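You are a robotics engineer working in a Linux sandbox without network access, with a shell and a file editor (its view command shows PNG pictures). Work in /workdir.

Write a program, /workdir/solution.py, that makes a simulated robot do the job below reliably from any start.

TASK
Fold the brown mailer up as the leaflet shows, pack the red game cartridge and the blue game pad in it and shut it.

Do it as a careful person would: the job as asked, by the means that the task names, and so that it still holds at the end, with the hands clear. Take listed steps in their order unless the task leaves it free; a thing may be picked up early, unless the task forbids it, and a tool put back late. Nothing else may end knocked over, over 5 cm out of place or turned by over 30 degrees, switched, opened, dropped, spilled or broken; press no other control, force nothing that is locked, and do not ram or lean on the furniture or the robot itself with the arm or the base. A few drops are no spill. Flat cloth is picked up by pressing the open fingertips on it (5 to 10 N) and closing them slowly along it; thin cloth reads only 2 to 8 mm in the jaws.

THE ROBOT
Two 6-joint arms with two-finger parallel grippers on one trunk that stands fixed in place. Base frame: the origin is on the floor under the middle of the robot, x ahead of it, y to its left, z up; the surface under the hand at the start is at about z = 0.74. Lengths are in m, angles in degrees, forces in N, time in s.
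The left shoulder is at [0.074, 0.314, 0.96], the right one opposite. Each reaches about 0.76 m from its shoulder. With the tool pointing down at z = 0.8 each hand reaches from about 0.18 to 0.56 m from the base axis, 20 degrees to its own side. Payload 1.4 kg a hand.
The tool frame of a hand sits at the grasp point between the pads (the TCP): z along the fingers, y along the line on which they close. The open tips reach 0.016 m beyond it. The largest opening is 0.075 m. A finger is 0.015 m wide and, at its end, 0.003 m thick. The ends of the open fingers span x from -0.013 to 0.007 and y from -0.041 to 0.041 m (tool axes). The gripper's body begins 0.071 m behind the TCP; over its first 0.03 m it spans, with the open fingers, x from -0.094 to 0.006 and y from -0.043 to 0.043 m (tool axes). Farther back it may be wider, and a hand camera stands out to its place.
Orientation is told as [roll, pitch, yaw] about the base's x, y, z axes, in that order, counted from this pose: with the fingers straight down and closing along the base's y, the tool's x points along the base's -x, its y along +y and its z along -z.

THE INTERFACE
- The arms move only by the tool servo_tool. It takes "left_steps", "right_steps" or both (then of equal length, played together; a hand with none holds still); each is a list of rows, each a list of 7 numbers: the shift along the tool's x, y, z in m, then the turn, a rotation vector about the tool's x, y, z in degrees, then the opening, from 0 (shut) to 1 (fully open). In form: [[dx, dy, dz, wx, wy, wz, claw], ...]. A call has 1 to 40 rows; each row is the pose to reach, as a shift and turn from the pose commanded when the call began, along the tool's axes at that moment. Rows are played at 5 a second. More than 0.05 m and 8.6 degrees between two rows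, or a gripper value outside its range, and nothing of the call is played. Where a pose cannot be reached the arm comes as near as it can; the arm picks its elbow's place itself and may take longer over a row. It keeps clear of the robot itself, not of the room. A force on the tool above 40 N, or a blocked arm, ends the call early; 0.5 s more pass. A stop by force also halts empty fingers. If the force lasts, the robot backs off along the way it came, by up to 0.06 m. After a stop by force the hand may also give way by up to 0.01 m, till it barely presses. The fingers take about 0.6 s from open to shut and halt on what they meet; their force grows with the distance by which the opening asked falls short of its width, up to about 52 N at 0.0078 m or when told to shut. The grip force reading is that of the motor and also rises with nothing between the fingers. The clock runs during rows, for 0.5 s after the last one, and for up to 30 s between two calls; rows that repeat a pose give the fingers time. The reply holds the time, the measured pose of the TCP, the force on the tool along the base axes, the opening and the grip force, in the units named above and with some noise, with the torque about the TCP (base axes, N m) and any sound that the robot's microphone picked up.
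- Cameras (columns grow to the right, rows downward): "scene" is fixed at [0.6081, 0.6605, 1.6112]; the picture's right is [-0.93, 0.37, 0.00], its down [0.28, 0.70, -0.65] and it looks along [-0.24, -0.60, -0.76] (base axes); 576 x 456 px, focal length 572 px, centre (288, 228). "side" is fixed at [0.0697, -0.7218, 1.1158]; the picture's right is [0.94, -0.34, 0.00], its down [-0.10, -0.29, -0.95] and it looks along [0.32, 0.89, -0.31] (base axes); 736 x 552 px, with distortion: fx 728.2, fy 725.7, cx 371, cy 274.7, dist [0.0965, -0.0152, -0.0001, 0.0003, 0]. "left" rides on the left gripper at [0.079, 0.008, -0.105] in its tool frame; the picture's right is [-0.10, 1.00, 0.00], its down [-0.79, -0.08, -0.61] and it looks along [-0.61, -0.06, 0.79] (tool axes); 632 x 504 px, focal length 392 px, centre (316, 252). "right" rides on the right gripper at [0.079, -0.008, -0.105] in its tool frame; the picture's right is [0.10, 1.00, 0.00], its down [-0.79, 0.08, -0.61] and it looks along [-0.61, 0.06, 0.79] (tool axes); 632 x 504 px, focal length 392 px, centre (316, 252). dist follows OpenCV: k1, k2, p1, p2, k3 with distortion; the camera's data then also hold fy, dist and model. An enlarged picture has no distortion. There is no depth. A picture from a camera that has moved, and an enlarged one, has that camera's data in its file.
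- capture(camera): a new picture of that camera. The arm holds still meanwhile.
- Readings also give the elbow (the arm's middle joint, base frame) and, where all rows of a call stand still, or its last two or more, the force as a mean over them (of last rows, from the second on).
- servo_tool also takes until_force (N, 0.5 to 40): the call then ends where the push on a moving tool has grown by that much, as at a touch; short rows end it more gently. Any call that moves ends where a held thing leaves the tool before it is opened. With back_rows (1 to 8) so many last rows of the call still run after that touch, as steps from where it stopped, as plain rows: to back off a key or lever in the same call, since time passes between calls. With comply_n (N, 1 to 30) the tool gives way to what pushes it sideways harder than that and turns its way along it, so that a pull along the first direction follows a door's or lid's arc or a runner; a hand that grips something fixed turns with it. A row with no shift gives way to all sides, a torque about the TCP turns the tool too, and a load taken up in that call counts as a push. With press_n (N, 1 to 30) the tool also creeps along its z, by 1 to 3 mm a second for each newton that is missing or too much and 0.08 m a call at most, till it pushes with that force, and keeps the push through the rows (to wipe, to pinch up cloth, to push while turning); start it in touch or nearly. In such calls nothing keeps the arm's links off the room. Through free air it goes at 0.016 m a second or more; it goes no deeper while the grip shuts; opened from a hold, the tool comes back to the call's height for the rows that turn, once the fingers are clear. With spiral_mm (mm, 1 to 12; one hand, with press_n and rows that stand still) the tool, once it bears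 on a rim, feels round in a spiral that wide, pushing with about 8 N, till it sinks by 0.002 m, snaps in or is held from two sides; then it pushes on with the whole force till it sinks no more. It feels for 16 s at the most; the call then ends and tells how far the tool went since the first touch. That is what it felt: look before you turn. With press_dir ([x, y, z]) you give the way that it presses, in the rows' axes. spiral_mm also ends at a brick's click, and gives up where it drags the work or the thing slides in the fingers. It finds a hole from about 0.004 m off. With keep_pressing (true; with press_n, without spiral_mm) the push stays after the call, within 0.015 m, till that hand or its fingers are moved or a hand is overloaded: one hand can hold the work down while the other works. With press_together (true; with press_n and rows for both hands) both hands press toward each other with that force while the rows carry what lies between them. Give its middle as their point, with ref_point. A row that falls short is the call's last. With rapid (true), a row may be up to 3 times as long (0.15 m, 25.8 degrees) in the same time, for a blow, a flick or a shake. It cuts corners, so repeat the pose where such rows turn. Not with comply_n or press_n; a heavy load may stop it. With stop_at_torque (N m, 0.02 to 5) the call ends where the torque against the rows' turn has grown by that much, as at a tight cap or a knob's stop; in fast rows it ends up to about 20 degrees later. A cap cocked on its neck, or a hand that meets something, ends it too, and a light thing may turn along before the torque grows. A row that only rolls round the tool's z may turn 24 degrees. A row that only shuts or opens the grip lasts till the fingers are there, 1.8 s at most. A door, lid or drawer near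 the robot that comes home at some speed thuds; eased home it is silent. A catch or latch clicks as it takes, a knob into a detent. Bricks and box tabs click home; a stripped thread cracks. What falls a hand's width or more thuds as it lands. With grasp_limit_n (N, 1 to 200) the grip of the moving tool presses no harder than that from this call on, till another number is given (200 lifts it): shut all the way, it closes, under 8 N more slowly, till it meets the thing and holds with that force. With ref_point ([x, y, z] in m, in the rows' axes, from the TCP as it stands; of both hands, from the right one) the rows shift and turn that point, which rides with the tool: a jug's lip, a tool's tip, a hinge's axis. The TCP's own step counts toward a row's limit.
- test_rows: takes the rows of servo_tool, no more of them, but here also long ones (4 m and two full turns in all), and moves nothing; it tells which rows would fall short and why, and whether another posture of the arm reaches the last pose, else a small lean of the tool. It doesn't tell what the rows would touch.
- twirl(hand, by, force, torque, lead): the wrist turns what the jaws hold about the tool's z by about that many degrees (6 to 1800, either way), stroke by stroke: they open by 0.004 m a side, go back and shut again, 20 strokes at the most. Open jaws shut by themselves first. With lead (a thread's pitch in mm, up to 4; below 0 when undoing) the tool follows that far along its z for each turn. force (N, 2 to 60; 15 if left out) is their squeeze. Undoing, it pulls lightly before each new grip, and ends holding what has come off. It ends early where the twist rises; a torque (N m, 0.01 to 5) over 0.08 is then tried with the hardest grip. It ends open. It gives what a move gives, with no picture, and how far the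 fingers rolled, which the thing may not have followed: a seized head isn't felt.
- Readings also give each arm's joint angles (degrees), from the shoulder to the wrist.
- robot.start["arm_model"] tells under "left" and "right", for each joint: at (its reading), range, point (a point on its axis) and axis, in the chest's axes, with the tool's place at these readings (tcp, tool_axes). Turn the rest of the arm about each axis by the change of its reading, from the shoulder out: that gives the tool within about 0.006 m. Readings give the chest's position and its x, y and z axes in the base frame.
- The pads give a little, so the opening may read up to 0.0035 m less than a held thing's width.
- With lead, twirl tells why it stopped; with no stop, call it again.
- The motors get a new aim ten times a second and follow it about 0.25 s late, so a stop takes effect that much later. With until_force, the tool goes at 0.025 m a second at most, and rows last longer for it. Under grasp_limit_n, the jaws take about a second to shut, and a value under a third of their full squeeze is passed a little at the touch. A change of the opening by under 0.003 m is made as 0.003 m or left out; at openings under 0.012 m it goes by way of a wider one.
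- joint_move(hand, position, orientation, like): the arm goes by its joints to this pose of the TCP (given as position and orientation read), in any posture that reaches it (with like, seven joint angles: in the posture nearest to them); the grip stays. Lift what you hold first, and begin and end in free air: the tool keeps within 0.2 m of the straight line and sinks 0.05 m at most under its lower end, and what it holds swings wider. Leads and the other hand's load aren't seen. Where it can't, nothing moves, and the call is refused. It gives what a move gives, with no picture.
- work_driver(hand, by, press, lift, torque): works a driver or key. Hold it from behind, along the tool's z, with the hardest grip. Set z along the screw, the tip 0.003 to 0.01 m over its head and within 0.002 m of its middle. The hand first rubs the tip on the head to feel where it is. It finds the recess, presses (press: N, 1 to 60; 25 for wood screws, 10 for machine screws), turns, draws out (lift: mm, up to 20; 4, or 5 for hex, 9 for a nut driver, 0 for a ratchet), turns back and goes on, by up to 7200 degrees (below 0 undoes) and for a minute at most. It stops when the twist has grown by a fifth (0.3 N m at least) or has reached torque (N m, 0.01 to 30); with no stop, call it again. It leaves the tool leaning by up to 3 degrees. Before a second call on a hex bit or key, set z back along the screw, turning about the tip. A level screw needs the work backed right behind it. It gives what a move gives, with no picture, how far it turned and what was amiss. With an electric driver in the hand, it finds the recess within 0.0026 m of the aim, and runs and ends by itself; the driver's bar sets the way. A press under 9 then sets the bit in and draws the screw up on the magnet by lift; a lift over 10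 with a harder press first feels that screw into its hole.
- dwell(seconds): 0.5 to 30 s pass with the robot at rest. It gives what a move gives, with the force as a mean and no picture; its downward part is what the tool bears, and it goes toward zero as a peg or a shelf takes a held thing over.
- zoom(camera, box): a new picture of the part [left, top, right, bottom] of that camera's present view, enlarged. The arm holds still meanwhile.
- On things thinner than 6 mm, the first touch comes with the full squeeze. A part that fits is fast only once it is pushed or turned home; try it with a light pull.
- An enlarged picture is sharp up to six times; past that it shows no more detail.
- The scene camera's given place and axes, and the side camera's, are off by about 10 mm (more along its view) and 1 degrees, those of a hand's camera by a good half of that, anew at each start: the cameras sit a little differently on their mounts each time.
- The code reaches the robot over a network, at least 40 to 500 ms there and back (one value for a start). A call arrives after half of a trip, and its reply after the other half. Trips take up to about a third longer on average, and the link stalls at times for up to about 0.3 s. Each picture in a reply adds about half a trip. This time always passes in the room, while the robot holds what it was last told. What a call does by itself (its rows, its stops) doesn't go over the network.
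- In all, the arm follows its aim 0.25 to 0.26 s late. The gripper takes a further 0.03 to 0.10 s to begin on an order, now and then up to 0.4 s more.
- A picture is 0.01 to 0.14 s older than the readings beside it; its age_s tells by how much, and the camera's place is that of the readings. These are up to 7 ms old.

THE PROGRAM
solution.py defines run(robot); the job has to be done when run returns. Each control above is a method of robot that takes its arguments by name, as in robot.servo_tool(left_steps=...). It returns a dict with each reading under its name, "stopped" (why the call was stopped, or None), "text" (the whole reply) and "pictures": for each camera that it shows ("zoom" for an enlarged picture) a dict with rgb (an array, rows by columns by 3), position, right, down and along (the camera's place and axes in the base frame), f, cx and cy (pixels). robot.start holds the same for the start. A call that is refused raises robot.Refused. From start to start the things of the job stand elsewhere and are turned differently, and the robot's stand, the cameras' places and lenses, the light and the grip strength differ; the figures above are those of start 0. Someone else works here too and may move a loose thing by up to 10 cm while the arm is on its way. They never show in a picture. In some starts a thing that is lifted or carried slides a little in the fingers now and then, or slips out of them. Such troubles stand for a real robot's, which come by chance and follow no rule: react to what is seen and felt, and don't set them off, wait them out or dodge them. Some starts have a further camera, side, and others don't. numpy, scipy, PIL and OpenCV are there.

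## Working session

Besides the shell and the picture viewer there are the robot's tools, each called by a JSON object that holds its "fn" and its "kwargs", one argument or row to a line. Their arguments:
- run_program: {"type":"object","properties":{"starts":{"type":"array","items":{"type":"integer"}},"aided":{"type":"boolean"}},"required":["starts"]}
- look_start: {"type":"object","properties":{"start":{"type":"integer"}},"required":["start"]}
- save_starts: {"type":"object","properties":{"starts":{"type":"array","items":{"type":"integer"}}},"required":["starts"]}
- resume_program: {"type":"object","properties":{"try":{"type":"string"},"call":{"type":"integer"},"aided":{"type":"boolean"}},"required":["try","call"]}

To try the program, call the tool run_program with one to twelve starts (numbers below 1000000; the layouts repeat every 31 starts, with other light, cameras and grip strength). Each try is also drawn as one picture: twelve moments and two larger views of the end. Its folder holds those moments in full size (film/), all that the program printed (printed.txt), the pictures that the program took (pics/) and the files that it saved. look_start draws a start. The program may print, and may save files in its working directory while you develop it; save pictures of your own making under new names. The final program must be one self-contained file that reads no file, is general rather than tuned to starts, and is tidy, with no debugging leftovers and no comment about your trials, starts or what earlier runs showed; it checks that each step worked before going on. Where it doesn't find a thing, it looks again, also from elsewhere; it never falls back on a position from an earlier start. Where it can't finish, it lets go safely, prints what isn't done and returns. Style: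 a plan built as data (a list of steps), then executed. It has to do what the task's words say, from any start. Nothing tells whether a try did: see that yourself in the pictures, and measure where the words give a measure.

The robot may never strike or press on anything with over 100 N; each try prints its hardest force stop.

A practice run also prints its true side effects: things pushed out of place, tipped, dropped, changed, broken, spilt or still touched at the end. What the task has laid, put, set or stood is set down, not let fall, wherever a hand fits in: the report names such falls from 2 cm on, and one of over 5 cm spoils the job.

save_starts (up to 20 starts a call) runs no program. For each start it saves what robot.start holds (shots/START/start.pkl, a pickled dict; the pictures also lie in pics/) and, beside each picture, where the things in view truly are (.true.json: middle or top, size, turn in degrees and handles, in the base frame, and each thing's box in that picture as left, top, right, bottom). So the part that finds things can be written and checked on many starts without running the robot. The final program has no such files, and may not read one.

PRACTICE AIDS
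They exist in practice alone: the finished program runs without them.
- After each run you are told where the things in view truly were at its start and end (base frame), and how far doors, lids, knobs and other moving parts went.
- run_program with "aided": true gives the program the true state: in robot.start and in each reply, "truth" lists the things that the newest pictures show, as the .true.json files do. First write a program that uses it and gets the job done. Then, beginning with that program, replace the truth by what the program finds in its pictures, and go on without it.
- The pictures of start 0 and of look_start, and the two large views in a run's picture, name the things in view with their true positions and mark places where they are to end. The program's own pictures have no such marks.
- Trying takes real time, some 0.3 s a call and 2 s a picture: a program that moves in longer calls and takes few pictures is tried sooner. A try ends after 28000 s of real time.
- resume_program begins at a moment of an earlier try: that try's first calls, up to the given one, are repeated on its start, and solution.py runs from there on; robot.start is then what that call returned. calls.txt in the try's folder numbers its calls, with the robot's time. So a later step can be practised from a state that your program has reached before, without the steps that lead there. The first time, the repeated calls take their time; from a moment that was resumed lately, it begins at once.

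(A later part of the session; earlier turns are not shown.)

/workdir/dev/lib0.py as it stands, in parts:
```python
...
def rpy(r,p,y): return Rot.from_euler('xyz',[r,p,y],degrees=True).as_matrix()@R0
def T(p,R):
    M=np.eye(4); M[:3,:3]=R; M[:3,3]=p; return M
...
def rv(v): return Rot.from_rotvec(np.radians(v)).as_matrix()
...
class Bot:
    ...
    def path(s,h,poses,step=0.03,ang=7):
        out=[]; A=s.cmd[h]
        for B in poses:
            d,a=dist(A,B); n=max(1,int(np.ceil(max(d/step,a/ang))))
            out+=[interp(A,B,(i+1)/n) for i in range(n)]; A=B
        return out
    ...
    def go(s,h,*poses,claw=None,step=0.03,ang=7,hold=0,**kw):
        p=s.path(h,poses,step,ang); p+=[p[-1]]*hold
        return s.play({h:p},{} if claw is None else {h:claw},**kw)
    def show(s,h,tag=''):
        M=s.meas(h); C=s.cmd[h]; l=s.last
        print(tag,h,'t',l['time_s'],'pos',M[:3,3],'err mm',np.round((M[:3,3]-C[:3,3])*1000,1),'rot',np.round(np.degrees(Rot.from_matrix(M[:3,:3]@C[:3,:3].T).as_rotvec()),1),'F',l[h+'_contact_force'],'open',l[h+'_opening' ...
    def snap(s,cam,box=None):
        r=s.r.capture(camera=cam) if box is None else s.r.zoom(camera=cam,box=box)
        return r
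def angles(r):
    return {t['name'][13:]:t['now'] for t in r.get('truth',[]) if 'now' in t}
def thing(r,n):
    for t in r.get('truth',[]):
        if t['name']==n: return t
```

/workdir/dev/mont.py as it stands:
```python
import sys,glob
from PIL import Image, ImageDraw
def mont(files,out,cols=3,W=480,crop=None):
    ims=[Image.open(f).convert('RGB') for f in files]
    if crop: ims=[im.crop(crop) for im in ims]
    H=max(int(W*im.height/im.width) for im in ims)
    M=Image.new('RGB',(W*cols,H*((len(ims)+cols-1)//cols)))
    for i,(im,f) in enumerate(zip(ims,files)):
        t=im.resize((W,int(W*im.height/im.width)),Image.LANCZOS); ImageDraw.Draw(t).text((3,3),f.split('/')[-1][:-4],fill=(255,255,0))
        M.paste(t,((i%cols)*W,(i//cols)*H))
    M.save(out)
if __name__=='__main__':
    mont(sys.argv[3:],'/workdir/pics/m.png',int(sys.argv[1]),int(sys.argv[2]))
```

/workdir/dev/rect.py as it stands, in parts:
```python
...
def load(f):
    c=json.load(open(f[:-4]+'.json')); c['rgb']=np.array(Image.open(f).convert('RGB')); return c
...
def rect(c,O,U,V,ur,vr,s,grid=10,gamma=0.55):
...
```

View /workdir/pics/m.png

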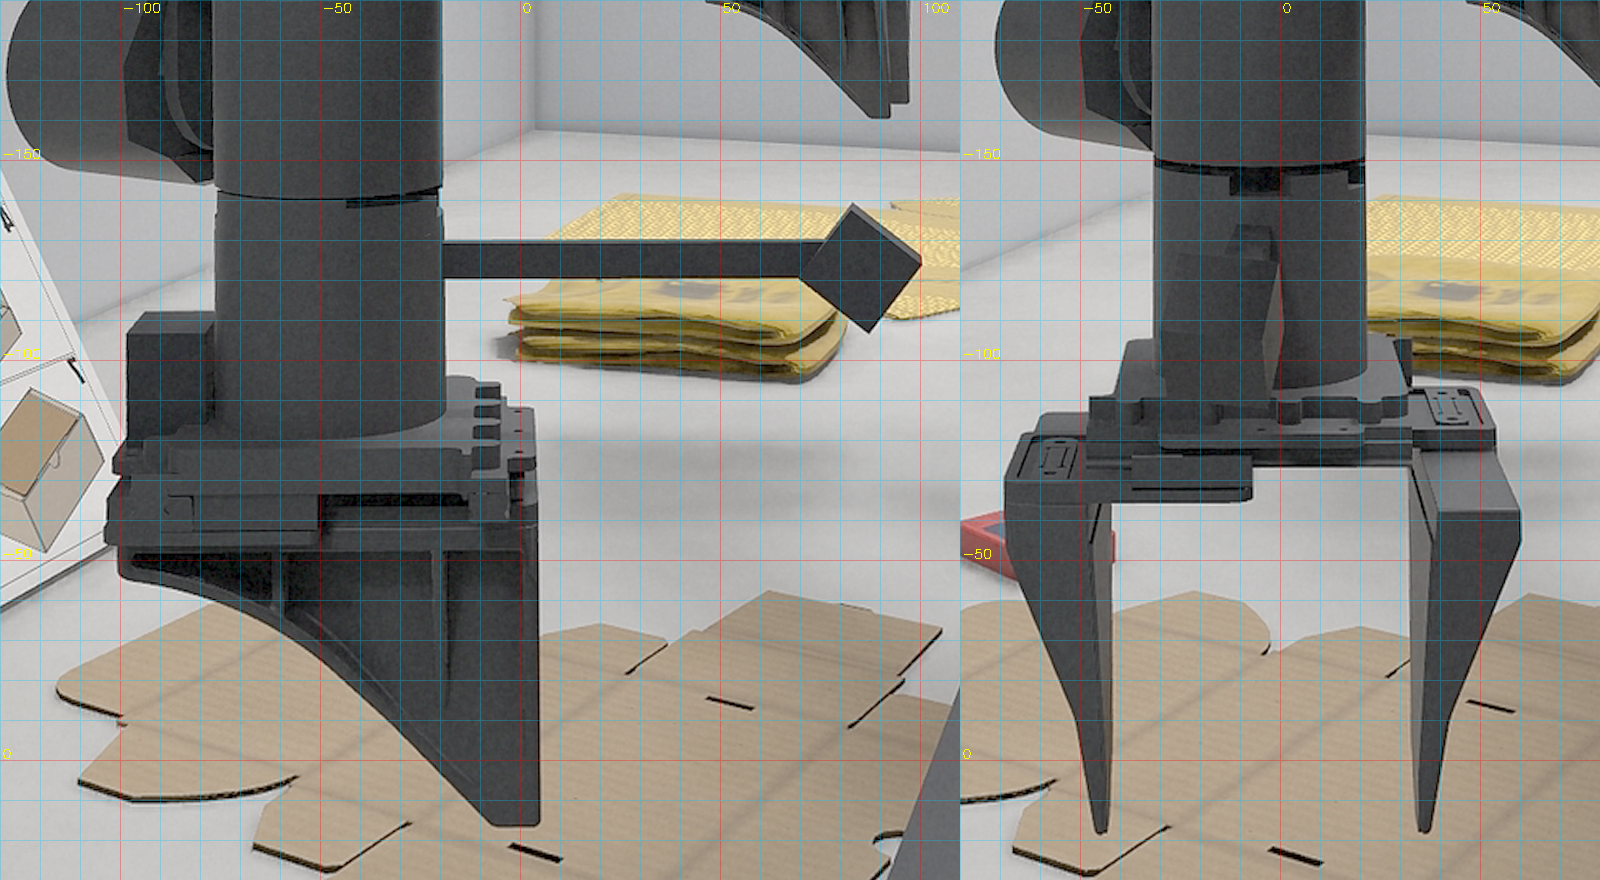

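```bash
cd /workdir; cat >> dev/lib0.py <<'E'
def boxframe(r):
    t=thing(r,'brown mailer'); return T([t['centre'][0],t['centre'][1],0.74],rv([0,0,t['yaw']]))
def at(B,x,y,z=0): return (B@np.array([x/1000,y/1000,z/1000,1]))[:3]
def tip(p,R,loc): return T(np.array(p)-R@np.array(loc),R)
def A(r): return {k:v for k,v in angles(r).items() if abs(v)>0.5}
E
cat > dev/e2.py <<'E'
def run(robot):
    b=Bot(robot); B=boxframe(robot.start)
    print(angles(robot.start))
    RL=rpy(-20,0,0); c=(0,0,0.016)
    b.go('left',tip(at(B,-20,0,60),RL,c),claw=0.0)
    for z in (20,10,6,3,0,-3,-6,-9,-12):
        b.go('left',tip(at(B,-20,0,z),RL,c)); b.show('left',z)
    R=rpy(45,0,0); f=(0,-0.039,0.016)
    b.go('right',tip(at(B,135,-80,60),R,f),claw=1)
    for z in (20,10,6,3,0,-2,-4):
        b.go('right',tip(at(B,135,-80,z),R,f)); b.show('right',z)
    b.snap('right')
    for x in (128,124,121,118,115,112):
        r=b.go('right',tip(at(B,x,-80,-3),R,f)); b.show('right',x); print(A(r),thing(r,'brown mailer'))
    b.snap('right'); b.snap('side')
    for z in (0,3,6,10,15,20):
        r=b.go('right',tip(at(B,112-z/4,-80,z),R,f)); b.show('right',z); print(A(r))
    r=b.snap('side'); print(A(r)); b.snap('right')
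E
cat dev/lib0.py dev/e2.py > solution.py
```

```text
(no output)
```

{"fn": "run_program", "kwargs": {
  "starts": [18],
  "aided": true
}}

```text
start 18: the program ran to its end; ended at 29 s after 35 calls; force stops 0; side effects: post box is still touched; picture: runs/005_start18/film.png
truly, at the start (base frame, m): brown mailer middle [0.394, 0.001, 0.741], turned -91.0 degrees; red game cartridge middle [0.526, 0.338, 0.748], turned 53.0 degrees; brown mailer inside top [0.398, 0.001, 0.743], turned -91.0 degrees; blue game pad middle [0.473, -0.292, 0.748], turned 65.0 degrees; brown mailer right front ear middle [0.317, -0.1, 0.741], turned to -0.0 degrees (shut 90.0, open 0.0); brown mailer front wall middle [0.317, 0.001, 0.741], turned to 0.0 degrees (shut 90.0, open 0.0); brown mailer right outer wall middle [0.393, -0.112, 0.741], turned to -0.0 degrees (shut 90.0, open 0.0); brown mailer right wall top middle [0.393, -0.144, 0.741], turned to -0.0 degrees (shut 90.0, open 0.0); brown mailer right inner wall middle [0.392, -0.176, 0.741], turned to -0.0 degrees (shut 90.0, open 0.0); brown mailer left front ear middle [0.319, 0.103, 0.741], turned to -0.0 degrees (shut 90.0, open 0.0); brown mailer right back ear middle [0.47, -0.101, 0.741], turned to 0.0 degrees (shut 90.0, open 0.0); brown mailer back wall middle [0.472, 0.0, 0.741], turned to -0.0 degrees (shut 90.0, open 0.0); brown mailer left outer wall middle [0.395, 0.113, 0.741], turned to -0.0 degrees (shut 90.0, open 0.0); brown mailer left wall top middle [0.396, 0.145, 0.741], turned to -0.0 degrees (shut 90.0, open 0.0); folded yellow t-shirt middle [0.586, 0.725, 0.771], turned -89.0 degrees; folded yellow t-shirt middle [0.578, 0.717, 0.75], turned -91.0 degrees
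truly, at the end (base frame, m): brown mailer middle [0.395, 0.003, 0.741], turned -92.0 degrees; red game cartridge middle [0.526, 0.338, 0.748], turned 53.0 degrees; brown mailer inside top [0.399, 0.002, 0.743], turned -92.0 degrees; blue game pad middle [0.473, -0.292, 0.748], turned 65.0 degrees; brown mailer right front ear middle [0.314, -0.095, 0.742], turned to -0.0 degrees (shut 90.0, open 0.0); brown mailer left outer wall middle [0.4, 0.115, 0.742], turned to 0.0 degrees (shut 90.0, open 0.0); brown mailer back wall middle [0.473, -0.001, 0.741], turned to 0.0 degrees (shut 90.0, open 0.0); brown mailer front wall middle [0.318, 0.006, 0.741], turned to 0.0 degrees (shut 90.0, open 0.0); brown mailer right outer wall middle [0.39, -0.11, 0.741], turned to 0.0 degrees (shut 90.0, open 0.0); brown mailer left back ear middle [0.476, 0.1, 0.742], turned to 0.0 degrees (shut 90.0, open 0.0); brown mailer left front ear middle [0.323, 0.107, 0.742], turned to 0.0 degrees (shut 90.0, open 0.0); brown mailer right wall top middle [0.389, -0.142, 0.742], turned to -0.0 degrees (shut 90.0, open 0.0); brown mailer left wall top middle [0.401, 0.147, 0.742], turned to -0.0 degrees (shut 90.0, open 0.0); brown mailer right inner wall middle [0.388, -0.174, 0.742], turned to -0.0 degrees (shut 90.0, open 0.0); brown mailer left inner wall middle [0.403, 0.179, 0.742], turned to -0.0 degrees (shut 90.0, open 0.0); brown mailer right back ear middle [0.467, -0.102, 0.742], turned to 0.0 degrees (shut 90.0, open 0.0)
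truly, parts that move: brown mailer right front ear turns from 90 (shut) to 0 (open) degrees: -0 at the start, -0.1 to -0 on the way, -0 at the end; brown mailer front wall turns from 90 (shut) to 0 (open) degrees: 0 at the start, 0 to 0 on the way, 0 at the end; brown mailer right outer wall turns from 90 (shut) to 0 (open) degrees: -0 at the start, -0 to -0 on the way, 0 at the end; brown mailer right wall top turns from 90 (shut) to 0 (open) degrees: -0 at the start, -0 to -0 on the way, -0 at the end; brown mailer right inner wall turns from 90 (shut) to 0 (open) degrees: -0 at the start, -0 to -0 on the way, -0 at the end; brown mailer left front ear turns from 90 (shut) to 0 (open) degrees: -0 at the start, -0 to -0 on the way, 0 at the end; brown mailer right back ear turns from 90 (shut) to 0 (open) degrees: 0 at the start, 0 to 0 on the way, 0 at the end; brown mailer back wall turns from 90 (shut) to 0 (open) degrees: -0 at the start, -0 to -0 on the way, 0 at the end
 -0.1158  0.78  ] err mm [-0.5  0.5  5.1] rot [ 0.1  0.1 -0.3] F [0.6, -1.1, 3.3] open 0.0749 0.0
128 right t 19.8 pos [ 0.3131 -0.1097  0.7806] err mm [ 1.3 -0.4  4.7] rot [ 0.3 -0.5 -0.2] F [-0.6, -0.9, 0.8] open 0.075 0.1
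{} {'name': 'brown mailer', 'centre': [0.394, 0.0, 0.741], 'size': [0.166, 0.098, 0.003], 'yaw': -91.0, 'tilt': 0, 'foot_top_z': [0.74, 0.743]}
124 right t 20.6 pos [ 0.3134 -0.1067  0.7806] err mm [ 1.6 -1.4  4.7] rot [ 0.2 -0.3 -0.4] F [-1.1, -3.7, 5.3] open 0.0749 0.1
{} {'name': 'brown mailer', 'centre': [0.394, 0.0, 0.741], 'size': [0.166, 0.098, 0.003], 'yaw': -91.0, 'tilt': 0, 'foot_top_z': [0.74, 0.743]}
121 right t 21.4 pos [ 0.3139 -0.1063  0.7806] err mm [ 2.  -4.   4.7] rot [ 0.1  0.3 -0.8] F [-0.5, -3.4, 5.8] open 0.0749 0.0
{} {'name': 'brown mailer', 'centre': [0.394, 0.0, 0.741], 'size': [0.166, 0.098, 0.003], 'yaw': -91.0, 'tilt': 0, 'foot_top_z': [0.74, 0.743]}
118 right t 22.2 pos [ 0.3136 -0.1053  0.7804] err mm [ 1.6 -6.   4.5] rot [-0.1  0.6 -1.1] F [-0.7, -5.7, 6.0] open 0.075 0.0
{} {'name': 'brown mailer', 'centre': [0.395, 0.0, 0.741], 'size': [0.166, 0.098, 0.003], 'yaw': -91.0, 'tilt': 0, 'foot_top_z': [0.74, 0.743]}
115 right t 23.0 pos [ 0.3132 -0.1034  0.7806] err mm [ 1.2 -7.1  4.7] rot [-0.4  0.9 -1.2] F [-1.1, -5.7, 6.8] open 0.075 0.1
{} {'name': 'brown mailer', 'centre': [0.395, 0.001, 0.741], 'size': [0.166, 0.098, 0.003], 'yaw': -91.0, 'tilt': 0, 'foot_top_z': [0.74, 0.743]}
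112 right t 23.7 pos [ 0.3126 -0.102   0.7805] err mm [ 0.5 -8.7  4.6] rot [-0.6  1.1 -1.3] F [-1.2, -6.2, 6.9] open 0.075 0.2
{} {'name': 'brown mailer', 'centre': [0.395, 0.002, 0.741], 'size': [0.166, 0.098, 0.003], 'yaw': -92.0, 'tilt': 0, 'foot_top_z': [0.74, 0.743]}
0 right t 24.7 pos [ 0.3124 -0.1013  0.7808] err mm [ 0.3 -8.   1.9] rot [-0.7  1.1 -1.2] F [0.0, -5.3, 5.1] open 0.075 0.1
{}
3 right t 25.5 pos [ 0.3123 -0.101   0.7809] err mm [ 0.2 -8.4 -1. ] rot [-1.1  1.1 -1.1] F [0.3, -3.9, 2.4] open 0.075 0.1
{}
6 right t 26.3 pos [ 0.3117 -0.1004  0.7811] err mm [-0.4 -8.6 -3.8] rot [-1.7  0.7 -0.9] F [-0.4, -2.9, 0.5] open 0.075 0.0
{}
10 right t 27.0 pos [ 0.3098 -0.0956  0.784 ] err mm [-2.3 -4.8 -4.9] rot [-1.5  0.5 -0.2] F [-0.9, -0.3, 0.2] open 0.075 0.1
{}
15 right t 27.8 pos [ 0.3132 -0.0924  0.7904] err mm [ 1.1 -2.8 -3.5] rot [-1.  -0.1 -0.2] F [0.4, -0.6, 0.2] open 0.075 0.0
{}
20 right t 28.6 pos [ 0.3128 -0.0916  0.7952] err mm [ 0.7 -3.3 -3.7] rot [-0.9 -0.2 -0.2] F [1.0, 1.0, -0.5] open 0.075 0.0
{}
{}
```

```bash
cd /workdir; head -18 runs/005_start18/printed.txt | cut -c1-170; python3 dev/mont.py 2 700 $(ls runs/005_start18/pics/*.png | grep -v 000_ | tail -4)
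```

```text
{'right front ear': -0.0, 'front wall': 0.0, 'right outer wall': -0.0, 'right wall top': -0.0, 'right inner wall': -0.0, 'left front ear': -0.0, 'right back ear': 0.0, 'b
20 left t 5.2 pos [0.396  0.0261 0.7781] err mm [ 1.7 -0.4  3.1] rot [-0.1 -0.3 -0.2] F [1.9, -1.6, 0.1] open 0.0 44.8
10 left t 5.9 pos [0.3958 0.0268 0.7681] err mm [1.5 0.3 3.1] rot [-0.1 -0.3 -0.1] F [0.5, 0.0, 0.5] open 0.0 44.9
6 left t 6.7 pos [0.3952 0.0267 0.7642] err mm [0.9 0.2 3.2] rot [-0.1 -0.2 -0.1] F [-1.8, 1.0, 0.7] open 0.0 44.8
3 left t 7.5 pos [0.3956 0.0266 0.7613] err mm [1.3 0.1 3.3] rot [-0.1 -0.2 -0.1] F [0.1, -0.9, 0.4] open 0.0 44.2
0 left t 8.2 pos [0.3955 0.0265 0.7587] err mm [1.2 0.  3.7] rot [-0.1 -0.2 -0.1] F [0.7, -0.5, 1.4] open 0.0 44.1
-3 left t 9.0 pos [0.3951 0.0261 0.7583] err mm [ 0.8 -0.4  6.3] rot [-0.1 -0.2 -0.2] F [-0.2, 0.7, 1.7] open 0.0 44.9
-6 left t 9.8 pos [0.3954 0.0263 0.7578] err mm [ 1.1 -0.2  8.8] rot [-0.2 -0.1 -0.1] F [-1.0, 1.2, 2.5] open 0.0 44.7
-9 left t 10.6 pos [0.3953 0.0263 0.7575] err mm [ 1.  -0.2 11.5] rot [-0.3  0.  -0.1] F [-0.6, 1.8, 4.2] open 0.0 44.1
-12 left t 11.3 pos [0.3952 0.0262 0.7573] err mm [ 0.9 -0.3 14.3] rot [-0.3  0.  -0.1] F [-0.9, 0.9, 5.3] open 0.0 44.4
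20 right t 14.3 pos [ 0.3123 -0.1159  0.8   ] err mm [0.6 0.4 1.1] rot [-0.3 -0.2 -0.2] F [-0.2, -0.9, 0.2] open 0.075 0.1
10 right t 15.0 pos [ 0.3115 -0.116   0.7898] err mm [-0.2  0.3  0.9] rot [-0.3 -0.2 -0.3] F [0.0, 0.2, -0.1] open 0.075 0.0
6 right t 15.8 pos [ 0.3114 -0.1163  0.7856] err mm [-0.3  0.   0.7] rot [-0.3 -0.1 -0.3] F [-0.2, 0.6, 0.5] open 0.075 0.0
3 right t 16.6 pos [ 0.3112 -0.116   0.783 ] err mm [-0.5  0.3  1.1] rot [-0.3 -0.1 -0.2] F [0.2, 0.3, 0.7] open 0.075 0.1
0 right t 17.4 pos [ 0.3113 -0.116   0.7801] err mm [-0.4  0.3  1.2] rot [-0.3 -0.1 -0.2] F [0.5, 0.3, 0.4] open 0.075 0.0
-2 right t 18.1 pos [ 0.3114 -0.116   0.78  ] err mm [-0.3  0.3  3.1] rot [-0.3 -0.1 -0.2] F [-0.8, -2.6, 3.0] open 0.0749 0.1
-4 right t 18.9 pos [ 0.3112 -0.1158  0.78  ] err mm [-0.5  0.5  5.1] rot [ 0.1  0.1 -0.3] F [0.6, -1.1, 3.3] open 0.0749 0.0
128 right t 19.8 pos [ 0.3131 -0.1097  0.7806] err mm [ 1.3 -0.4  4.7] rot [ 0.3 -0.5 -0.2] F [-0.6, -0.9, 0.8] open 0.075 0.1
```

View /workdir/pics/m.png

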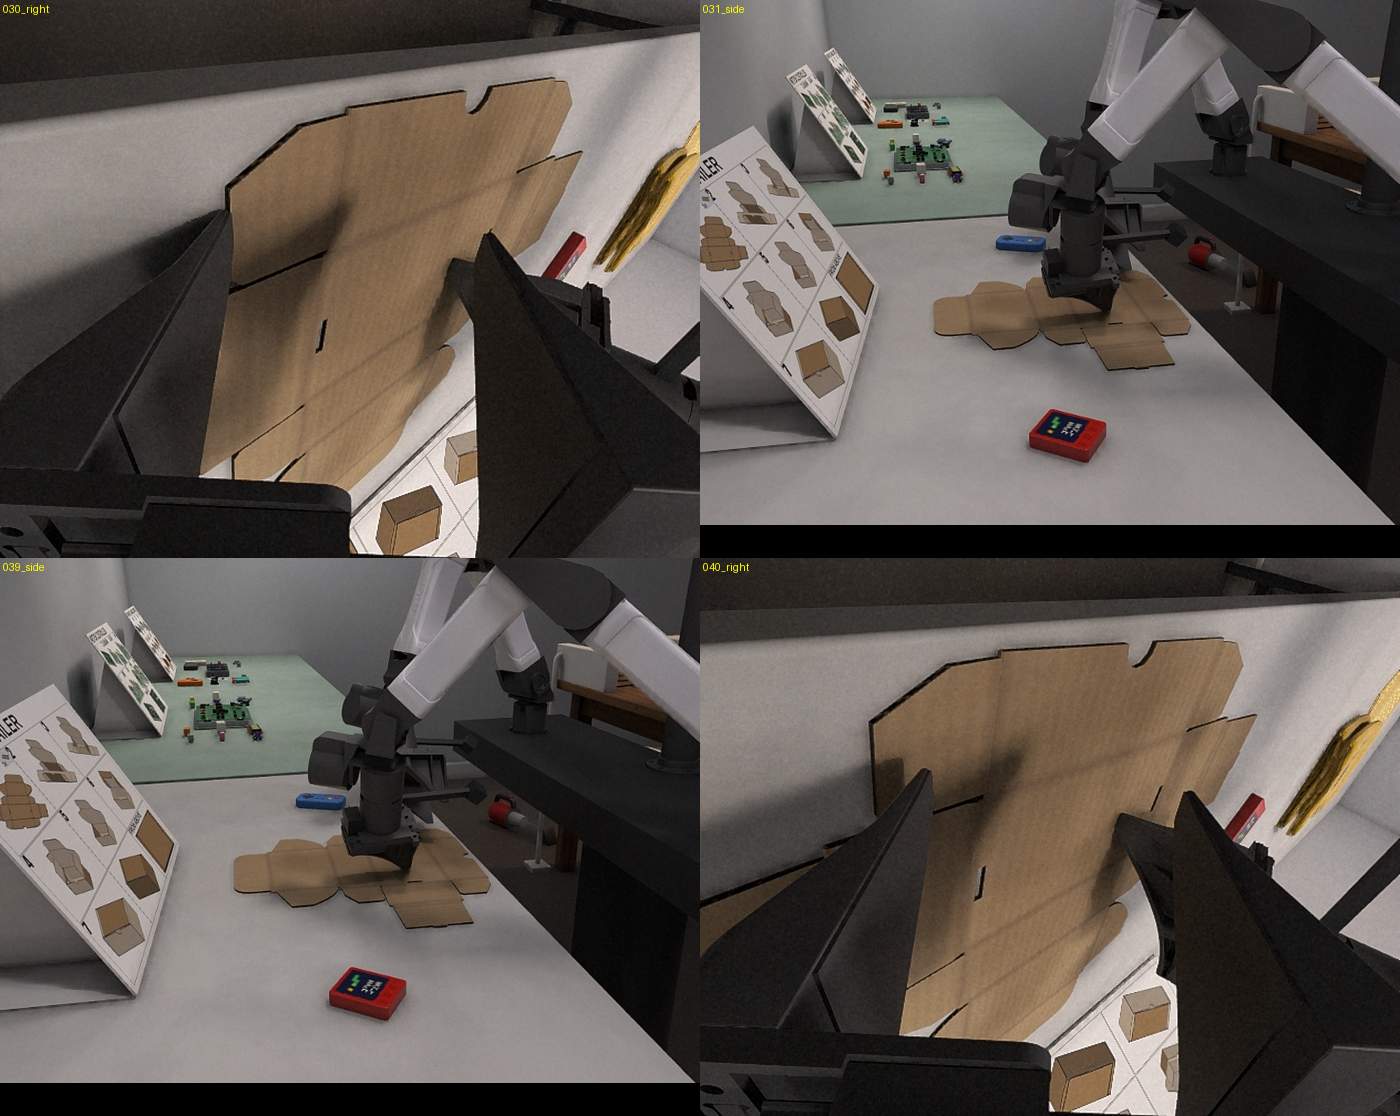

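```bash
cd /workdir; cat > dev/e3.py <<'E'
def pj(p,P):
    v=np.array(P)-np.array(p['position']); return np.array([p['f']*v@p['right']/(v@p['along'])+p['cx'], p['f']*v@p['down']/(v@p['along'])+p['cy']])
def run(robot):
    b=Bot(robot); B=boxframe(robot.start)
    p=robot.start['pictures']['scene']; print(p['position'])
    for (x0,x1,y0,y1) in ((-215,215,-115,260),(0,215,-115,110),(-215,0,-115,110),(-130,130,40,260)):
        U=np.array([pj(p,at(B,x,y,0)) for x in (x0,x1) for y in (y0,y1)])
        b.snap('scene',[*map(float,U.min(0)-5),*map(float,U.max(0)+5)])
E
cat dev/lib0.py dev/e3.py > solution.py; python3 - <<'E'
import json
for s in range(31):
    c=json.load(open(f'shots/{s}/pics/000_scene.json')); d=json.load(open(f'shots/{s}/pics/000_side.json'))
    import pickle; st=pickle.load(open(f'shots/{s}/start.pkl','rb'))
    print(s,[round(x,2) for x in c['position']],c['f'],'|',[round(x,2) for x in d['position']],d['f'],'|',st['pictures']['left']['f'],st['pictures']['left']['rgb'].shape[:2],[round(x,2) for x in st['left_position']+st['right_position']],st['chest position'][2], 'dist' in st['pictures']['left'], 'dist' in c)
E
```

```text
0 [0.61, 0.66, 1.61] 572.0 | [0.07, -0.72, 1.12] 728.2 | 392.3 (504, 632) [0.29, 0.57, 0.95, 0.26, -0.08, 1.0] 0.9599 False False
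1 [0.11, -0.92, 1.49] 626.4 | [0.28, 0.94, 1.15] 700.1 | 392.3 (504, 632) [0.24, 0.49, 0.99, 0.31, -0.12, 0.98] 0.9601 False False
2 [0.01, 0.33, 1.68] 592.8 | [0.18, -0.95, 1.12] 728.2 | 392.3 (504, 632) [0.29, 0.42, 0.95, 0.22, -0.51, 1.02] 0.96 False False
3 [0.73, 0.47, 1.62] 528.5 | [0.08, -0.74, 1.07] 728.2 | 392.3 (504, 632) [0.3, 0.26, 1.02, 0.27, -0.05, 0.95] 0.9603 False False
4 [0.48, -0.54, 1.56] 461.6 | [-0.04, 0.84, 1.18] 728.2 | 392.3 (504, 632) [0.3, 0.55, 0.95, 0.32, -0.08, 0.95] 0.9599 False False
5 [0.65, -0.65, 1.47] 530.7 | [-1.02, 1.47, 1.72] 728.2 | 392.3 (504, 632) [0.27, 0.45, 0.95, 0.25, -0.48, 0.98] 0.9599 False False
6 [0.73, 0.61, 1.45] 626.4 | [0.02, -0.79, 1.08] 728.2 | 392.3 (504, 632) [0.31, 0.38, 0.95, 0.34, -0.33, 0.97] 0.9601 False False
7 [0.28, 0.98, 1.58] 626.4 | [-0.04, -0.65, 1.11] 728.2 | 392.3 (504, 632) [0.26, 0.08, 1.01, 0.38, -0.23, 0.95] 0.9601 False False
8 [0.72, -0.57, 1.64] 462.7 | [0.05, -0.98, 1.06] 728.2 | 392.3 (504, 632) [0.27, 0.02, 0.95, 0.26, -0.59, 0.95] 0.9597 False False
9 [0.35, -0.76, 1.38] 557.5 | [0.1, 1.11, 1.38] 728.2 | 392.3 (504, 632) [0.36, 0.16, 0.95, 0.31, -0.12, 0.95] 0.96 False False
10 [0.47, 0.91, 1.37] 538.9 | [-0.34, -0.37, 1.3] 664.3 | 392.3 (504, 632) [0.28, 0.57, 0.95, 0.29, -0.42, 0.99] 0.9601 False False
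11 [0.35, -0.65, 1.66] 626.4 | [0.64, 0.93, 1.27] 728.2 | 392.3 (504, 632) [0.33, 0.52, 0.95, 0.32, -0.53, 0.95] 0.96 False False
12 [0.02, 0.63, 1.32] 508.4 | [0.24, -0.79, 1.18] 645.6 | 392.3 (504, 632) [0.32, 0.11, 0.99, 0.26, -0.1, 1.01] 0.9601 False False
13 [0.34, -0.69, 1.36] 476.5 | [-0.17, -0.97, 1.17] 728.2 | 392.3 (504, 632) [0.29, 0.57, 0.95, 0.31, -0.11, 0.99] 0.9599 False False
14 [0.33, -0.64, 1.41] 521.6 | [-0.06, 0.8, 1.14] 728.2 | 392.3 (504, 632) [0.34, 0.51, 0.95, 0.3, -0.13, 0.99] 0.9598 False False
15 [-0.11, 1.22, 1.84] 626.4 | [0.11, -0.7, 1.05] 728.2 | 392.3 (504, 632) [0.36, 0.24, 0.95, 0.32, -0.1, 0.95] 0.9598 False False
16 [0.72, -0.36, 1.56] 565.0 | [0.36, 0.96, 1.05] 713.5 | 392.3 (504, 632) [0.31, 0.24, 1.02, 0.27, -0.03, 0.95] 0.9598 False False
17 [0.3, -0.58, 1.62] 515.1 | [0.21, -0.86, 1.1] 728.2 | 392.3 (504, 632) [0.22, 0.5, 0.98, 0.29, -0.42, 0.99] 0.9599 False False
18 [0.26, -0.6, 1.46] 478.9 | [0.66, 0.93, 1.17] 728.2 | 392.3 (504, 632) [0.32, 0.53, 0.95, 0.26, -0.09, 0.99] 0.9602 False False
19 [0.0, -0.64, 1.45] 556.6 | [0.08, 0.99, 1.32] 728.2 | 392.3 (504, 632) [0.27, 0.03, 0.95, 0.27, -0.19, 1.01] 0.9601 False False
20 [0.28, 0.58, 1.63] 626.4 | [0.77, 0.8, 1.18] 674.7 | 392.3 (504, 632) [0.26, 0.46, 1.02, 0.29, -0.16, 1.01] 0.9602 False False
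21 [0.06, 0.88, 1.71] 626.4 | [-0.01, 0.78, 1.08] 727.4 | 392.3 (504, 632) [0.32, 0.1, 0.95, 0.31, -0.13, 0.95] 0.9601 False False
22 [0.62, 0.75, 1.47] 568.8 | [-0.16, 0.69, 1.19] 728.2 | 392.3 (504, 632) [0.24, 0.49, 0.98, 0.28, -0.44, 1.0] 0.9601 False False
23 [-0.18, 0.81, 1.52] 626.4 | [0.17, -1.24, 1.13] 728.2 | 392.3 (504, 632) [0.3, 0.14, 1.0, 0.26, -0.46, 0.98] 0.9602 False False
24 [-0.16, 0.31, 1.53] 626.4 | [0.29, -1.28, 1.39] 728.2 | 392.3 (504, 632) [0.29, 0.43, 0.99, 0.34, -0.19, 0.95] 0.9599 False False
25 [0.72, -1.04, 1.61] 626.4 | [0.26, 0.72, 1.21] 685.5 | 392.3 (504, 632) [0.32, 0.09, 0.95, 0.24, -0.48, 0.99] 0.9599 False False
26 [0.06, -0.62, 1.96] 611.1 | [0.0, 0.76, 1.2] 711.7 | 392.3 (504, 632) [0.37, 0.26, 0.95, 0.29, -0.41, 0.95] 0.9599 False False
27 [0.83, -0.45, 1.57] 477.8 | [0.05, -0.71, 1.16] 728.2 | 392.3 (504, 632) [0.37, 0.2, 0.95, 0.35, -0.17, 0.95] 0.9599 False False
28 [0.26, -0.67, 1.62] 611.3 | [0.47, -1.27, 1.41] 728.2 | 392.3 (504, 632) [0.29, 0.42, 0.95, 0.23, -0.5, 1.0] 0.96 False False
29 [0.7, -0.38, 1.59] 480.5 | [0.36, 0.89, 1.1] 728.2 | 392.3 (504, 632) [0.29, 0.41, 0.95, 0.33, -0.28, 1.01] 0.9602 False False
30 [-0.01, 0.42, 1.63] 455.7 | [0.05, -1.22, 1.29] 728.2 | 392.3 (504, 632) [0.29, 0.43, 0.95, 0.23, -0.5, 1.02] 0.96 False False
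```

{"fn": "run_program", "kwargs": {
  "starts": [22],
  "aided": true
}}

```text
start 22: the program ran to its end; ended at 2 s after 4 calls; force stops 0; side effects: none; picture: runs/006_start22/film.png
truly, at the start (base frame, m): brown mailer middle [0.398, 0.05, 0.741], turned -93.0 degrees; red game cartridge middle [0.503, 0.331, 0.748], turned -53.0 degrees; brown mailer inside top [0.402, 0.05, 0.743], turned -93.0 degrees; blue game pad middle [0.554, -0.202, 0.748], turned 39.0 degrees; brown mailer left inner wall middle [0.408, 0.226, 0.741], turned to -0.0 degrees (shut 90.0, open 0.0); brown mailer left wall top middle [0.406, 0.195, 0.741], turned to -0.0 degrees (shut 90.0, open 0.0); brown mailer left front ear middle [0.327, 0.155, 0.741], turned to -0.0 degrees (shut 90.0, open 0.0); brown mailer right inner wall middle [0.387, -0.126, 0.741], turned to -0.0 degrees (shut 90.0, open 0.0); brown mailer left outer wall middle [0.404, 0.162, 0.741], turned to -0.0 degrees (shut 90.0, open 0.0); brown mailer right wall top middle [0.389, -0.095, 0.741], turned to -0.0 degrees (shut 90.0, open 0.0)
truly, at the end (base frame, m): brown mailer middle [0.398, 0.05, 0.741], turned -93.0 degrees; red game cartridge middle [0.503, 0.331, 0.748], turned -53.0 degrees; brown mailer inside top [0.402, 0.05, 0.743], turned -93.0 degrees; blue game pad middle [0.554, -0.202, 0.748], turned 39.0 degrees; brown mailer left inner wall middle [0.408, 0.226, 0.741], turned to -0.0 degrees (shut 90.0, open 0.0); brown mailer left wall top middle [0.406, 0.195, 0.741], turned to -0.0 degrees (shut 90.0, open 0.0); brown mailer left front ear middle [0.327, 0.155, 0.741], turned to -0.0 degrees (shut 90.0, open 0.0); brown mailer right inner wall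 middle [0.387, -0.126, 0.741], turned to -0.0 degrees (shut 90.0, open 0.0); brown mailer left outer wall middle [0.404, 0.162, 0.741], turned to -0.0 degrees (shut 90.0, open 0.0); brown mailer right wall top middle [0.389, -0.095, 0.741], turned to -0.0 degrees (shut 90.0, open 0.0)
truly, parts that move: brown mailer left inner wall turns from 90 (shut) to 0 (open) degrees: -0 at the start, -0 to -0 on the way, -0 at the end; brown mailer left wall top turns from 90 (shut) to 0 (open) degrees: -0 at the start, -0 to -0 on the way, -0 at the end; brown mailer left front ear turns from 90 (shut) to 0 (open) degrees: -0 at the start, -0 to -0 on the way, -0 at the end; brown mailer right inner wall turns from 90 (shut) to 0 (open) degrees: -0 at the start, -0 to -0 on the way, -0 at the end; brown mailer left outer wall turns from 90 (shut) to 0 (open) degrees: -0 at the start, -0 to -0 on the way, -0 at the end; brown mailer right wall top turns from 90 (shut) to 0 (open) degrees: -0 at the start, -0 to -0 on the way, -0 at the end
[0.6156 0.7501 1.4651]
```

```bash
cd /workdir; python3 - <<'E'
import sys; sys.path.insert(0,'dev')
from rect import *; from lib0 import *
import glob
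fs=sorted(glob.glob('runs/006_start22/pics/*zoom.png'))
R=rv([0,0,-93]); O=np.array([0.398,0.05,0.7428])
a=rect(load(fs[0]),O,R[:,0],R[:,1],(-230,230),(-130,280),3.4,gamma=0.6)
Image.fromarray(a).save('pics/m.png')
E
```

```text
(no output)
```

View /workdir/pics/m.png

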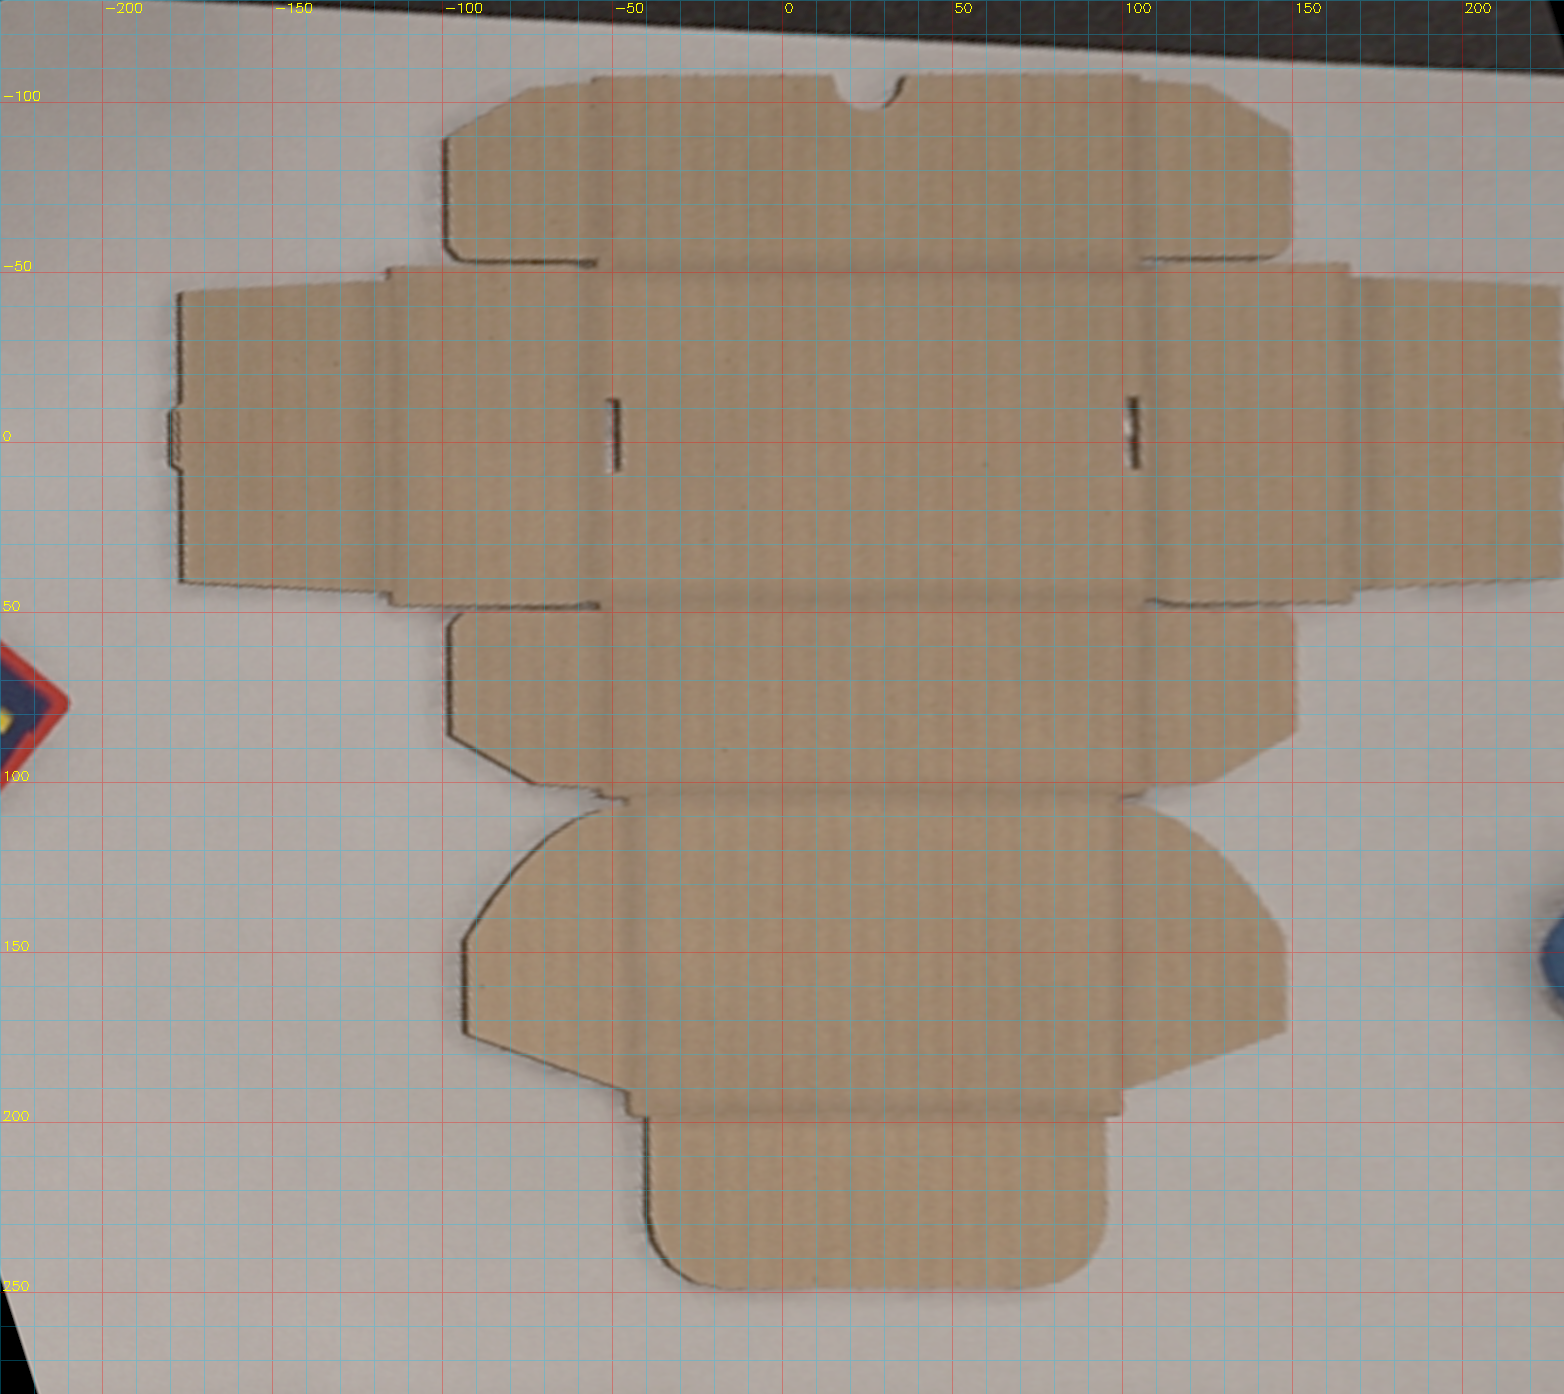

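```bash
cd /workdir; cat > dev/e4.py <<'E'
def run(robot):
    b=Bot(robot); B=boxframe(robot.start)
    RL=rpy(-20,0,-3); c=(0,0,0.016)
    b.go('left',tip(at(B,-20,0,60),RL,c),claw=0.0)
    b.go('left',tip(at(B,-20,0,10),RL,c),tip(at(B,-20,0,-30),RL,c),step=0.01); b.show('left')
    f=(0,-0.038,0.016)
    for tilt in (0,25,50,62):
        B=boxframe(b.last)
        R=rv([0,0,-3])@rpy(tilt,0,0)
        b.go('right',tip(at(B,215,-25,50),R,f),claw=1)
        b.go('right',tip(at(B,215,-25,5),R,f),tip(at(B,215,-25,-3),R,f),step=0.01); b.show('right',tilt)
        r=b.go('right',tip(at(B,192,-25,-3),R,f),step=0.003); b.show('right',tilt); print(A(r),thing(r,'brown mailer')['centre'])
        b.snap('right')
        for z in (2,7,12,20):
            r=b.go('right',tip(at(B,192-z/4,-25,z),R,f),step=0.002); b.show('right',z); print(A(r))
        if A(r): b.snap('right')
        b.go('right',tip(at(B,215,-25,30),R,f))
E
cat dev/lib0.py dev/e4.py > solution.py
```

```text
(no output)
```

{"fn": "run_program", "kwargs": {
  "starts": [22],
  "aided": true
}}

```text
start 22: the program ran to its end; ended at 66 s after 41 calls; force stops 0; side effects: post box is still touched; picture: runs/007_start22/film.png
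truly, at the start (base frame, m): brown mailer middle [0.398, 0.05, 0.741], turned -93.0 degrees; red game cartridge middle [0.503, 0.331, 0.748], turned -53.0 degrees; brown mailer inside top [0.402, 0.05, 0.743], turned -93.0 degrees; blue game pad middle [0.554, -0.202, 0.748], turned 39.0 degrees; brown mailer left inner wall middle [0.408, 0.226, 0.741], turned to -0.0 degrees (shut 90.0, open 0.0); brown mailer left wall top middle [0.406, 0.195, 0.741], turned to -0.0 degrees (shut 90.0, open 0.0); brown mailer left front ear middle [0.327, 0.155, 0.741], turned to -0.0 degrees (shut 90.0, open 0.0); brown mailer right inner wall middle [0.387, -0.126, 0.741], turned to -0.0 degrees (shut 90.0, open 0.0); brown mailer left outer wall middle [0.404, 0.162, 0.741], turned to -0.0 degrees (shut 90.0, open 0.0); brown mailer right wall top middle [0.389, -0.095, 0.741], turned to -0.0 degrees (shut 90.0, open 0.0)
truly, at the end (base frame, m): brown mailer middle [0.398, 0.049, 0.741], turned -94.0 degrees; red game cartridge middle [0.503, 0.331, 0.748], turned -53.0 degrees; brown mailer inside top [0.402, 0.049, 0.743], turned -94.0 degrees; blue game pad middle [0.554, -0.202, 0.748], turned 39.0 degrees; brown mailer right inner wall middle [0.387, -0.127, 0.743], turned to 1.0 degrees (shut 90.0, open 0.0); brown mailer back wall middle [0.476, 0.044, 0.741], turned to 0.0 degrees (shut 90.0, open 0.0); brown mailer left outer wall middle [0.405, 0.161, 0.741], turned to 0.0 degrees (shut 90.0, open 0.0); brown mailer front wall middle [0.32, 0.054, 0.742], turned to 0.0 degrees (shut 90.0, open 0.0); brown mailer right wall top middle [0.389, -0.095, 0.742], turned to 0.9 degrees (shut 90.0, open 0.0); brown mailer left back ear middle [0.481, 0.145, 0.742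], turned to 0.0 degrees (shut 90.0, open 0.0); brown mailer left front ear middle [0.328, 0.155, 0.742], turned to 0.0 degrees (shut 90.0, open 0.0); brown mailer left wall top middle [0.407, 0.194, 0.742], turned to -0.0 degrees (shut 90.0, open 0.0); brown mailer right outer wall middle [0.391, -0.063, 0.742], turned to 0.5 degrees (shut 90.0, open 0.0); brown mailer right front ear middle [0.315, -0.047, 0.742], turned to 0.0 degrees (shut 90.0, open 0.0); brown mailer left inner wall middle [0.409, 0.225, 0.742], turned to -0.0 degrees (shut 90.0, open 0.0); brown mailer right back ear middle [0.468, -0.057, 0.742], turned to 0.0 degrees (shut 90.0, open 0.0)
truly, parts that move: brown mailer left inner wall turns from 90 (shut) to 0 (open) degrees: -0 at the start, -0 to -0 on the way, -0 at the end; brown mailer left wall top turns from 90 (shut) to 0 (open) degrees: -0 at the start, -0 to -0 on the way, -0 at the end; brown mailer left front ear turns from 90 (shut) to 0 (open) degrees: -0 at the start, -0 to -0 on the way, 0 at the end; brown mailer right inner wall turns from 90 (shut) to 0 (open) degrees: -0 at the start, -0 to 2.9 on the way, 1 at the end; brown mailer left outer wall turns from 90 (shut) to 0 (open) degrees: -0 at the start, -0 to -0 on the way, 0 at the end; brown mailer right wall top turns from 90 (shut) to 0 (open) degrees: -0 at the start, -0 to 3 on the way, 0.9 at the end; brown mailer back wall turns from 90 (shut) to 0 (open) degrees: -0 at the start, -0 to -0 on the way, 0 at the end; brown mailer front wall turns from 90 (shut) to 0 (open) degrees: 0 at the start, 0 to 0 on the way, 0 at the end
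  -6.4] rot [-2.2  0.  -0.1] F [0.5, -3.0, -0.1] open 0.0749 0.2
{'right inner wall': 0.6, 'right wall top': 0.8, 'right outer wall': 2.2}
20 right t 35.6 pos [ 0.3645 -0.1198  0.7841] err mm [ -0.2 -12.   -6.5] rot [-2.5 -0.1 -0.1] F [-0.2, -2.5, 0.0] open 0.0749 0.1
{'right inner wall': 2.2, 'right wall top': 2.6, 'right outer wall': 4.4}
50 right t 40.9 pos [ 0.3642 -0.152   0.7791] err mm [1.8 0.2 2.7] rot [-0.1 -0.1 -0.2] F [-1.8, -0.3, 2.4] open 0.0749 0.0
50 right t 43.3 pos [ 0.3688 -0.1383  0.7791] err mm [ 5.2 -9.   2.7] rot [-0.7  0.  -1.3] F [-0.7, -13.4, 14.9] open 0.0749 0.8
{'right inner wall': 1.0, 'right wall top': 0.9} [0.398, 0.049, 0.741]
2 right t 45.3 pos [ 0.3686 -0.1376  0.7794] err mm [ 5.  -8.8 -2. ] rot [-1.2 -0.1 -1.1] F [0.6, -3.8, 1.8] open 0.0749 0.1
{'right inner wall': 0.9, 'right wall top': 0.9}
7 right t 46.7 pos [ 0.3686 -0.1371  0.781 ] err mm [ 4.9 -9.6 -5.4] rot [-1.9 -0.4 -0.9] F [1.7, -2.9, -0.7] open 0.0749 0.1
{'right inner wall': 0.9, 'right wall top': 0.8, 'right outer wall': 0.8}
12 right t 48.1 pos [ 0.3682 -0.1364  0.7839] err mm [  4.4 -10.1  -7.5] rot [-2.3 -0.8 -0.8] F [1.0, -4.2, 0.3] open 0.0749 0.1
{'right inner wall': 0.9, 'right wall top': 0.8, 'right outer wall': 2.0}
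20 right t 50.0 pos [ 0.3642 -0.129   0.7935] err mm [ 0.3 -4.7 -5.9] rot [-1.4 -0.2 -0.1] F [0.3, 0.6, -0.2] open 0.0749 0.0
{'right inner wall': 1.2, 'right wall top': 1.0}
62 right t 54.9 pos [ 0.3616 -0.1608  0.7807] err mm [-0.4 -0.1  2.6] rot [ 0.  -0.   0.1] F [-0.8, -0.2, 3.1] open 0.0749 0.0
62 right t 57.4 pos [ 0.3671 -0.146   0.7809] err mm [ 3.9 -8.3  2.8] rot [-0.3  0.3 -1.5] F [-0.5, -8.1, 4.9] open 0.0749 0.0
{'right inner wall': 0.9, 'right wall top': 0.8} [0.398, 0.049, 0.741]
2 right t 59.3 pos [ 0.3671 -0.1456  0.7811] err mm [ 3.9 -8.4 -2. ] rot [-0.9  0.2 -1.5] F [-0.9, -7.3, 2.4] open 0.0749 0.0
{'right inner wall': 0.9, 'right wall top': 0.7}
7 right t 60.7 pos [ 0.3669 -0.1455  0.7814] err mm [ 3.6 -9.5 -6.7] rot [-1.5 -0.  -1.4] F [0.4, -4.7, -0.3] open 0.0749 0.1
{'right inner wall': 0.9, 'right wall top': 0.7}
12 right t 62.2 pos [ 0.3665 -0.1446  0.7845] err mm [ 3.2 -9.9 -8.6] rot [-2.2 -0.7 -1.2] F [-0.8, -5.8, -0.1] open 0.0749 0.0
{'right inner wall': 0.9, 'right wall top': 0.8, 'right outer wall': 1.4}
20 right t 64.1 pos [ 0.3666 -0.1435  0.7926] err mm [  3.2 -10.8  -8.5] rot [-2.5 -0.4 -1.2] F [0.1, -4.6, -0.1] open 0.0749 0.0
{'right inner wall': 2.9, 'right wall top': 3.0, 'right outer wall': 1.9}
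```

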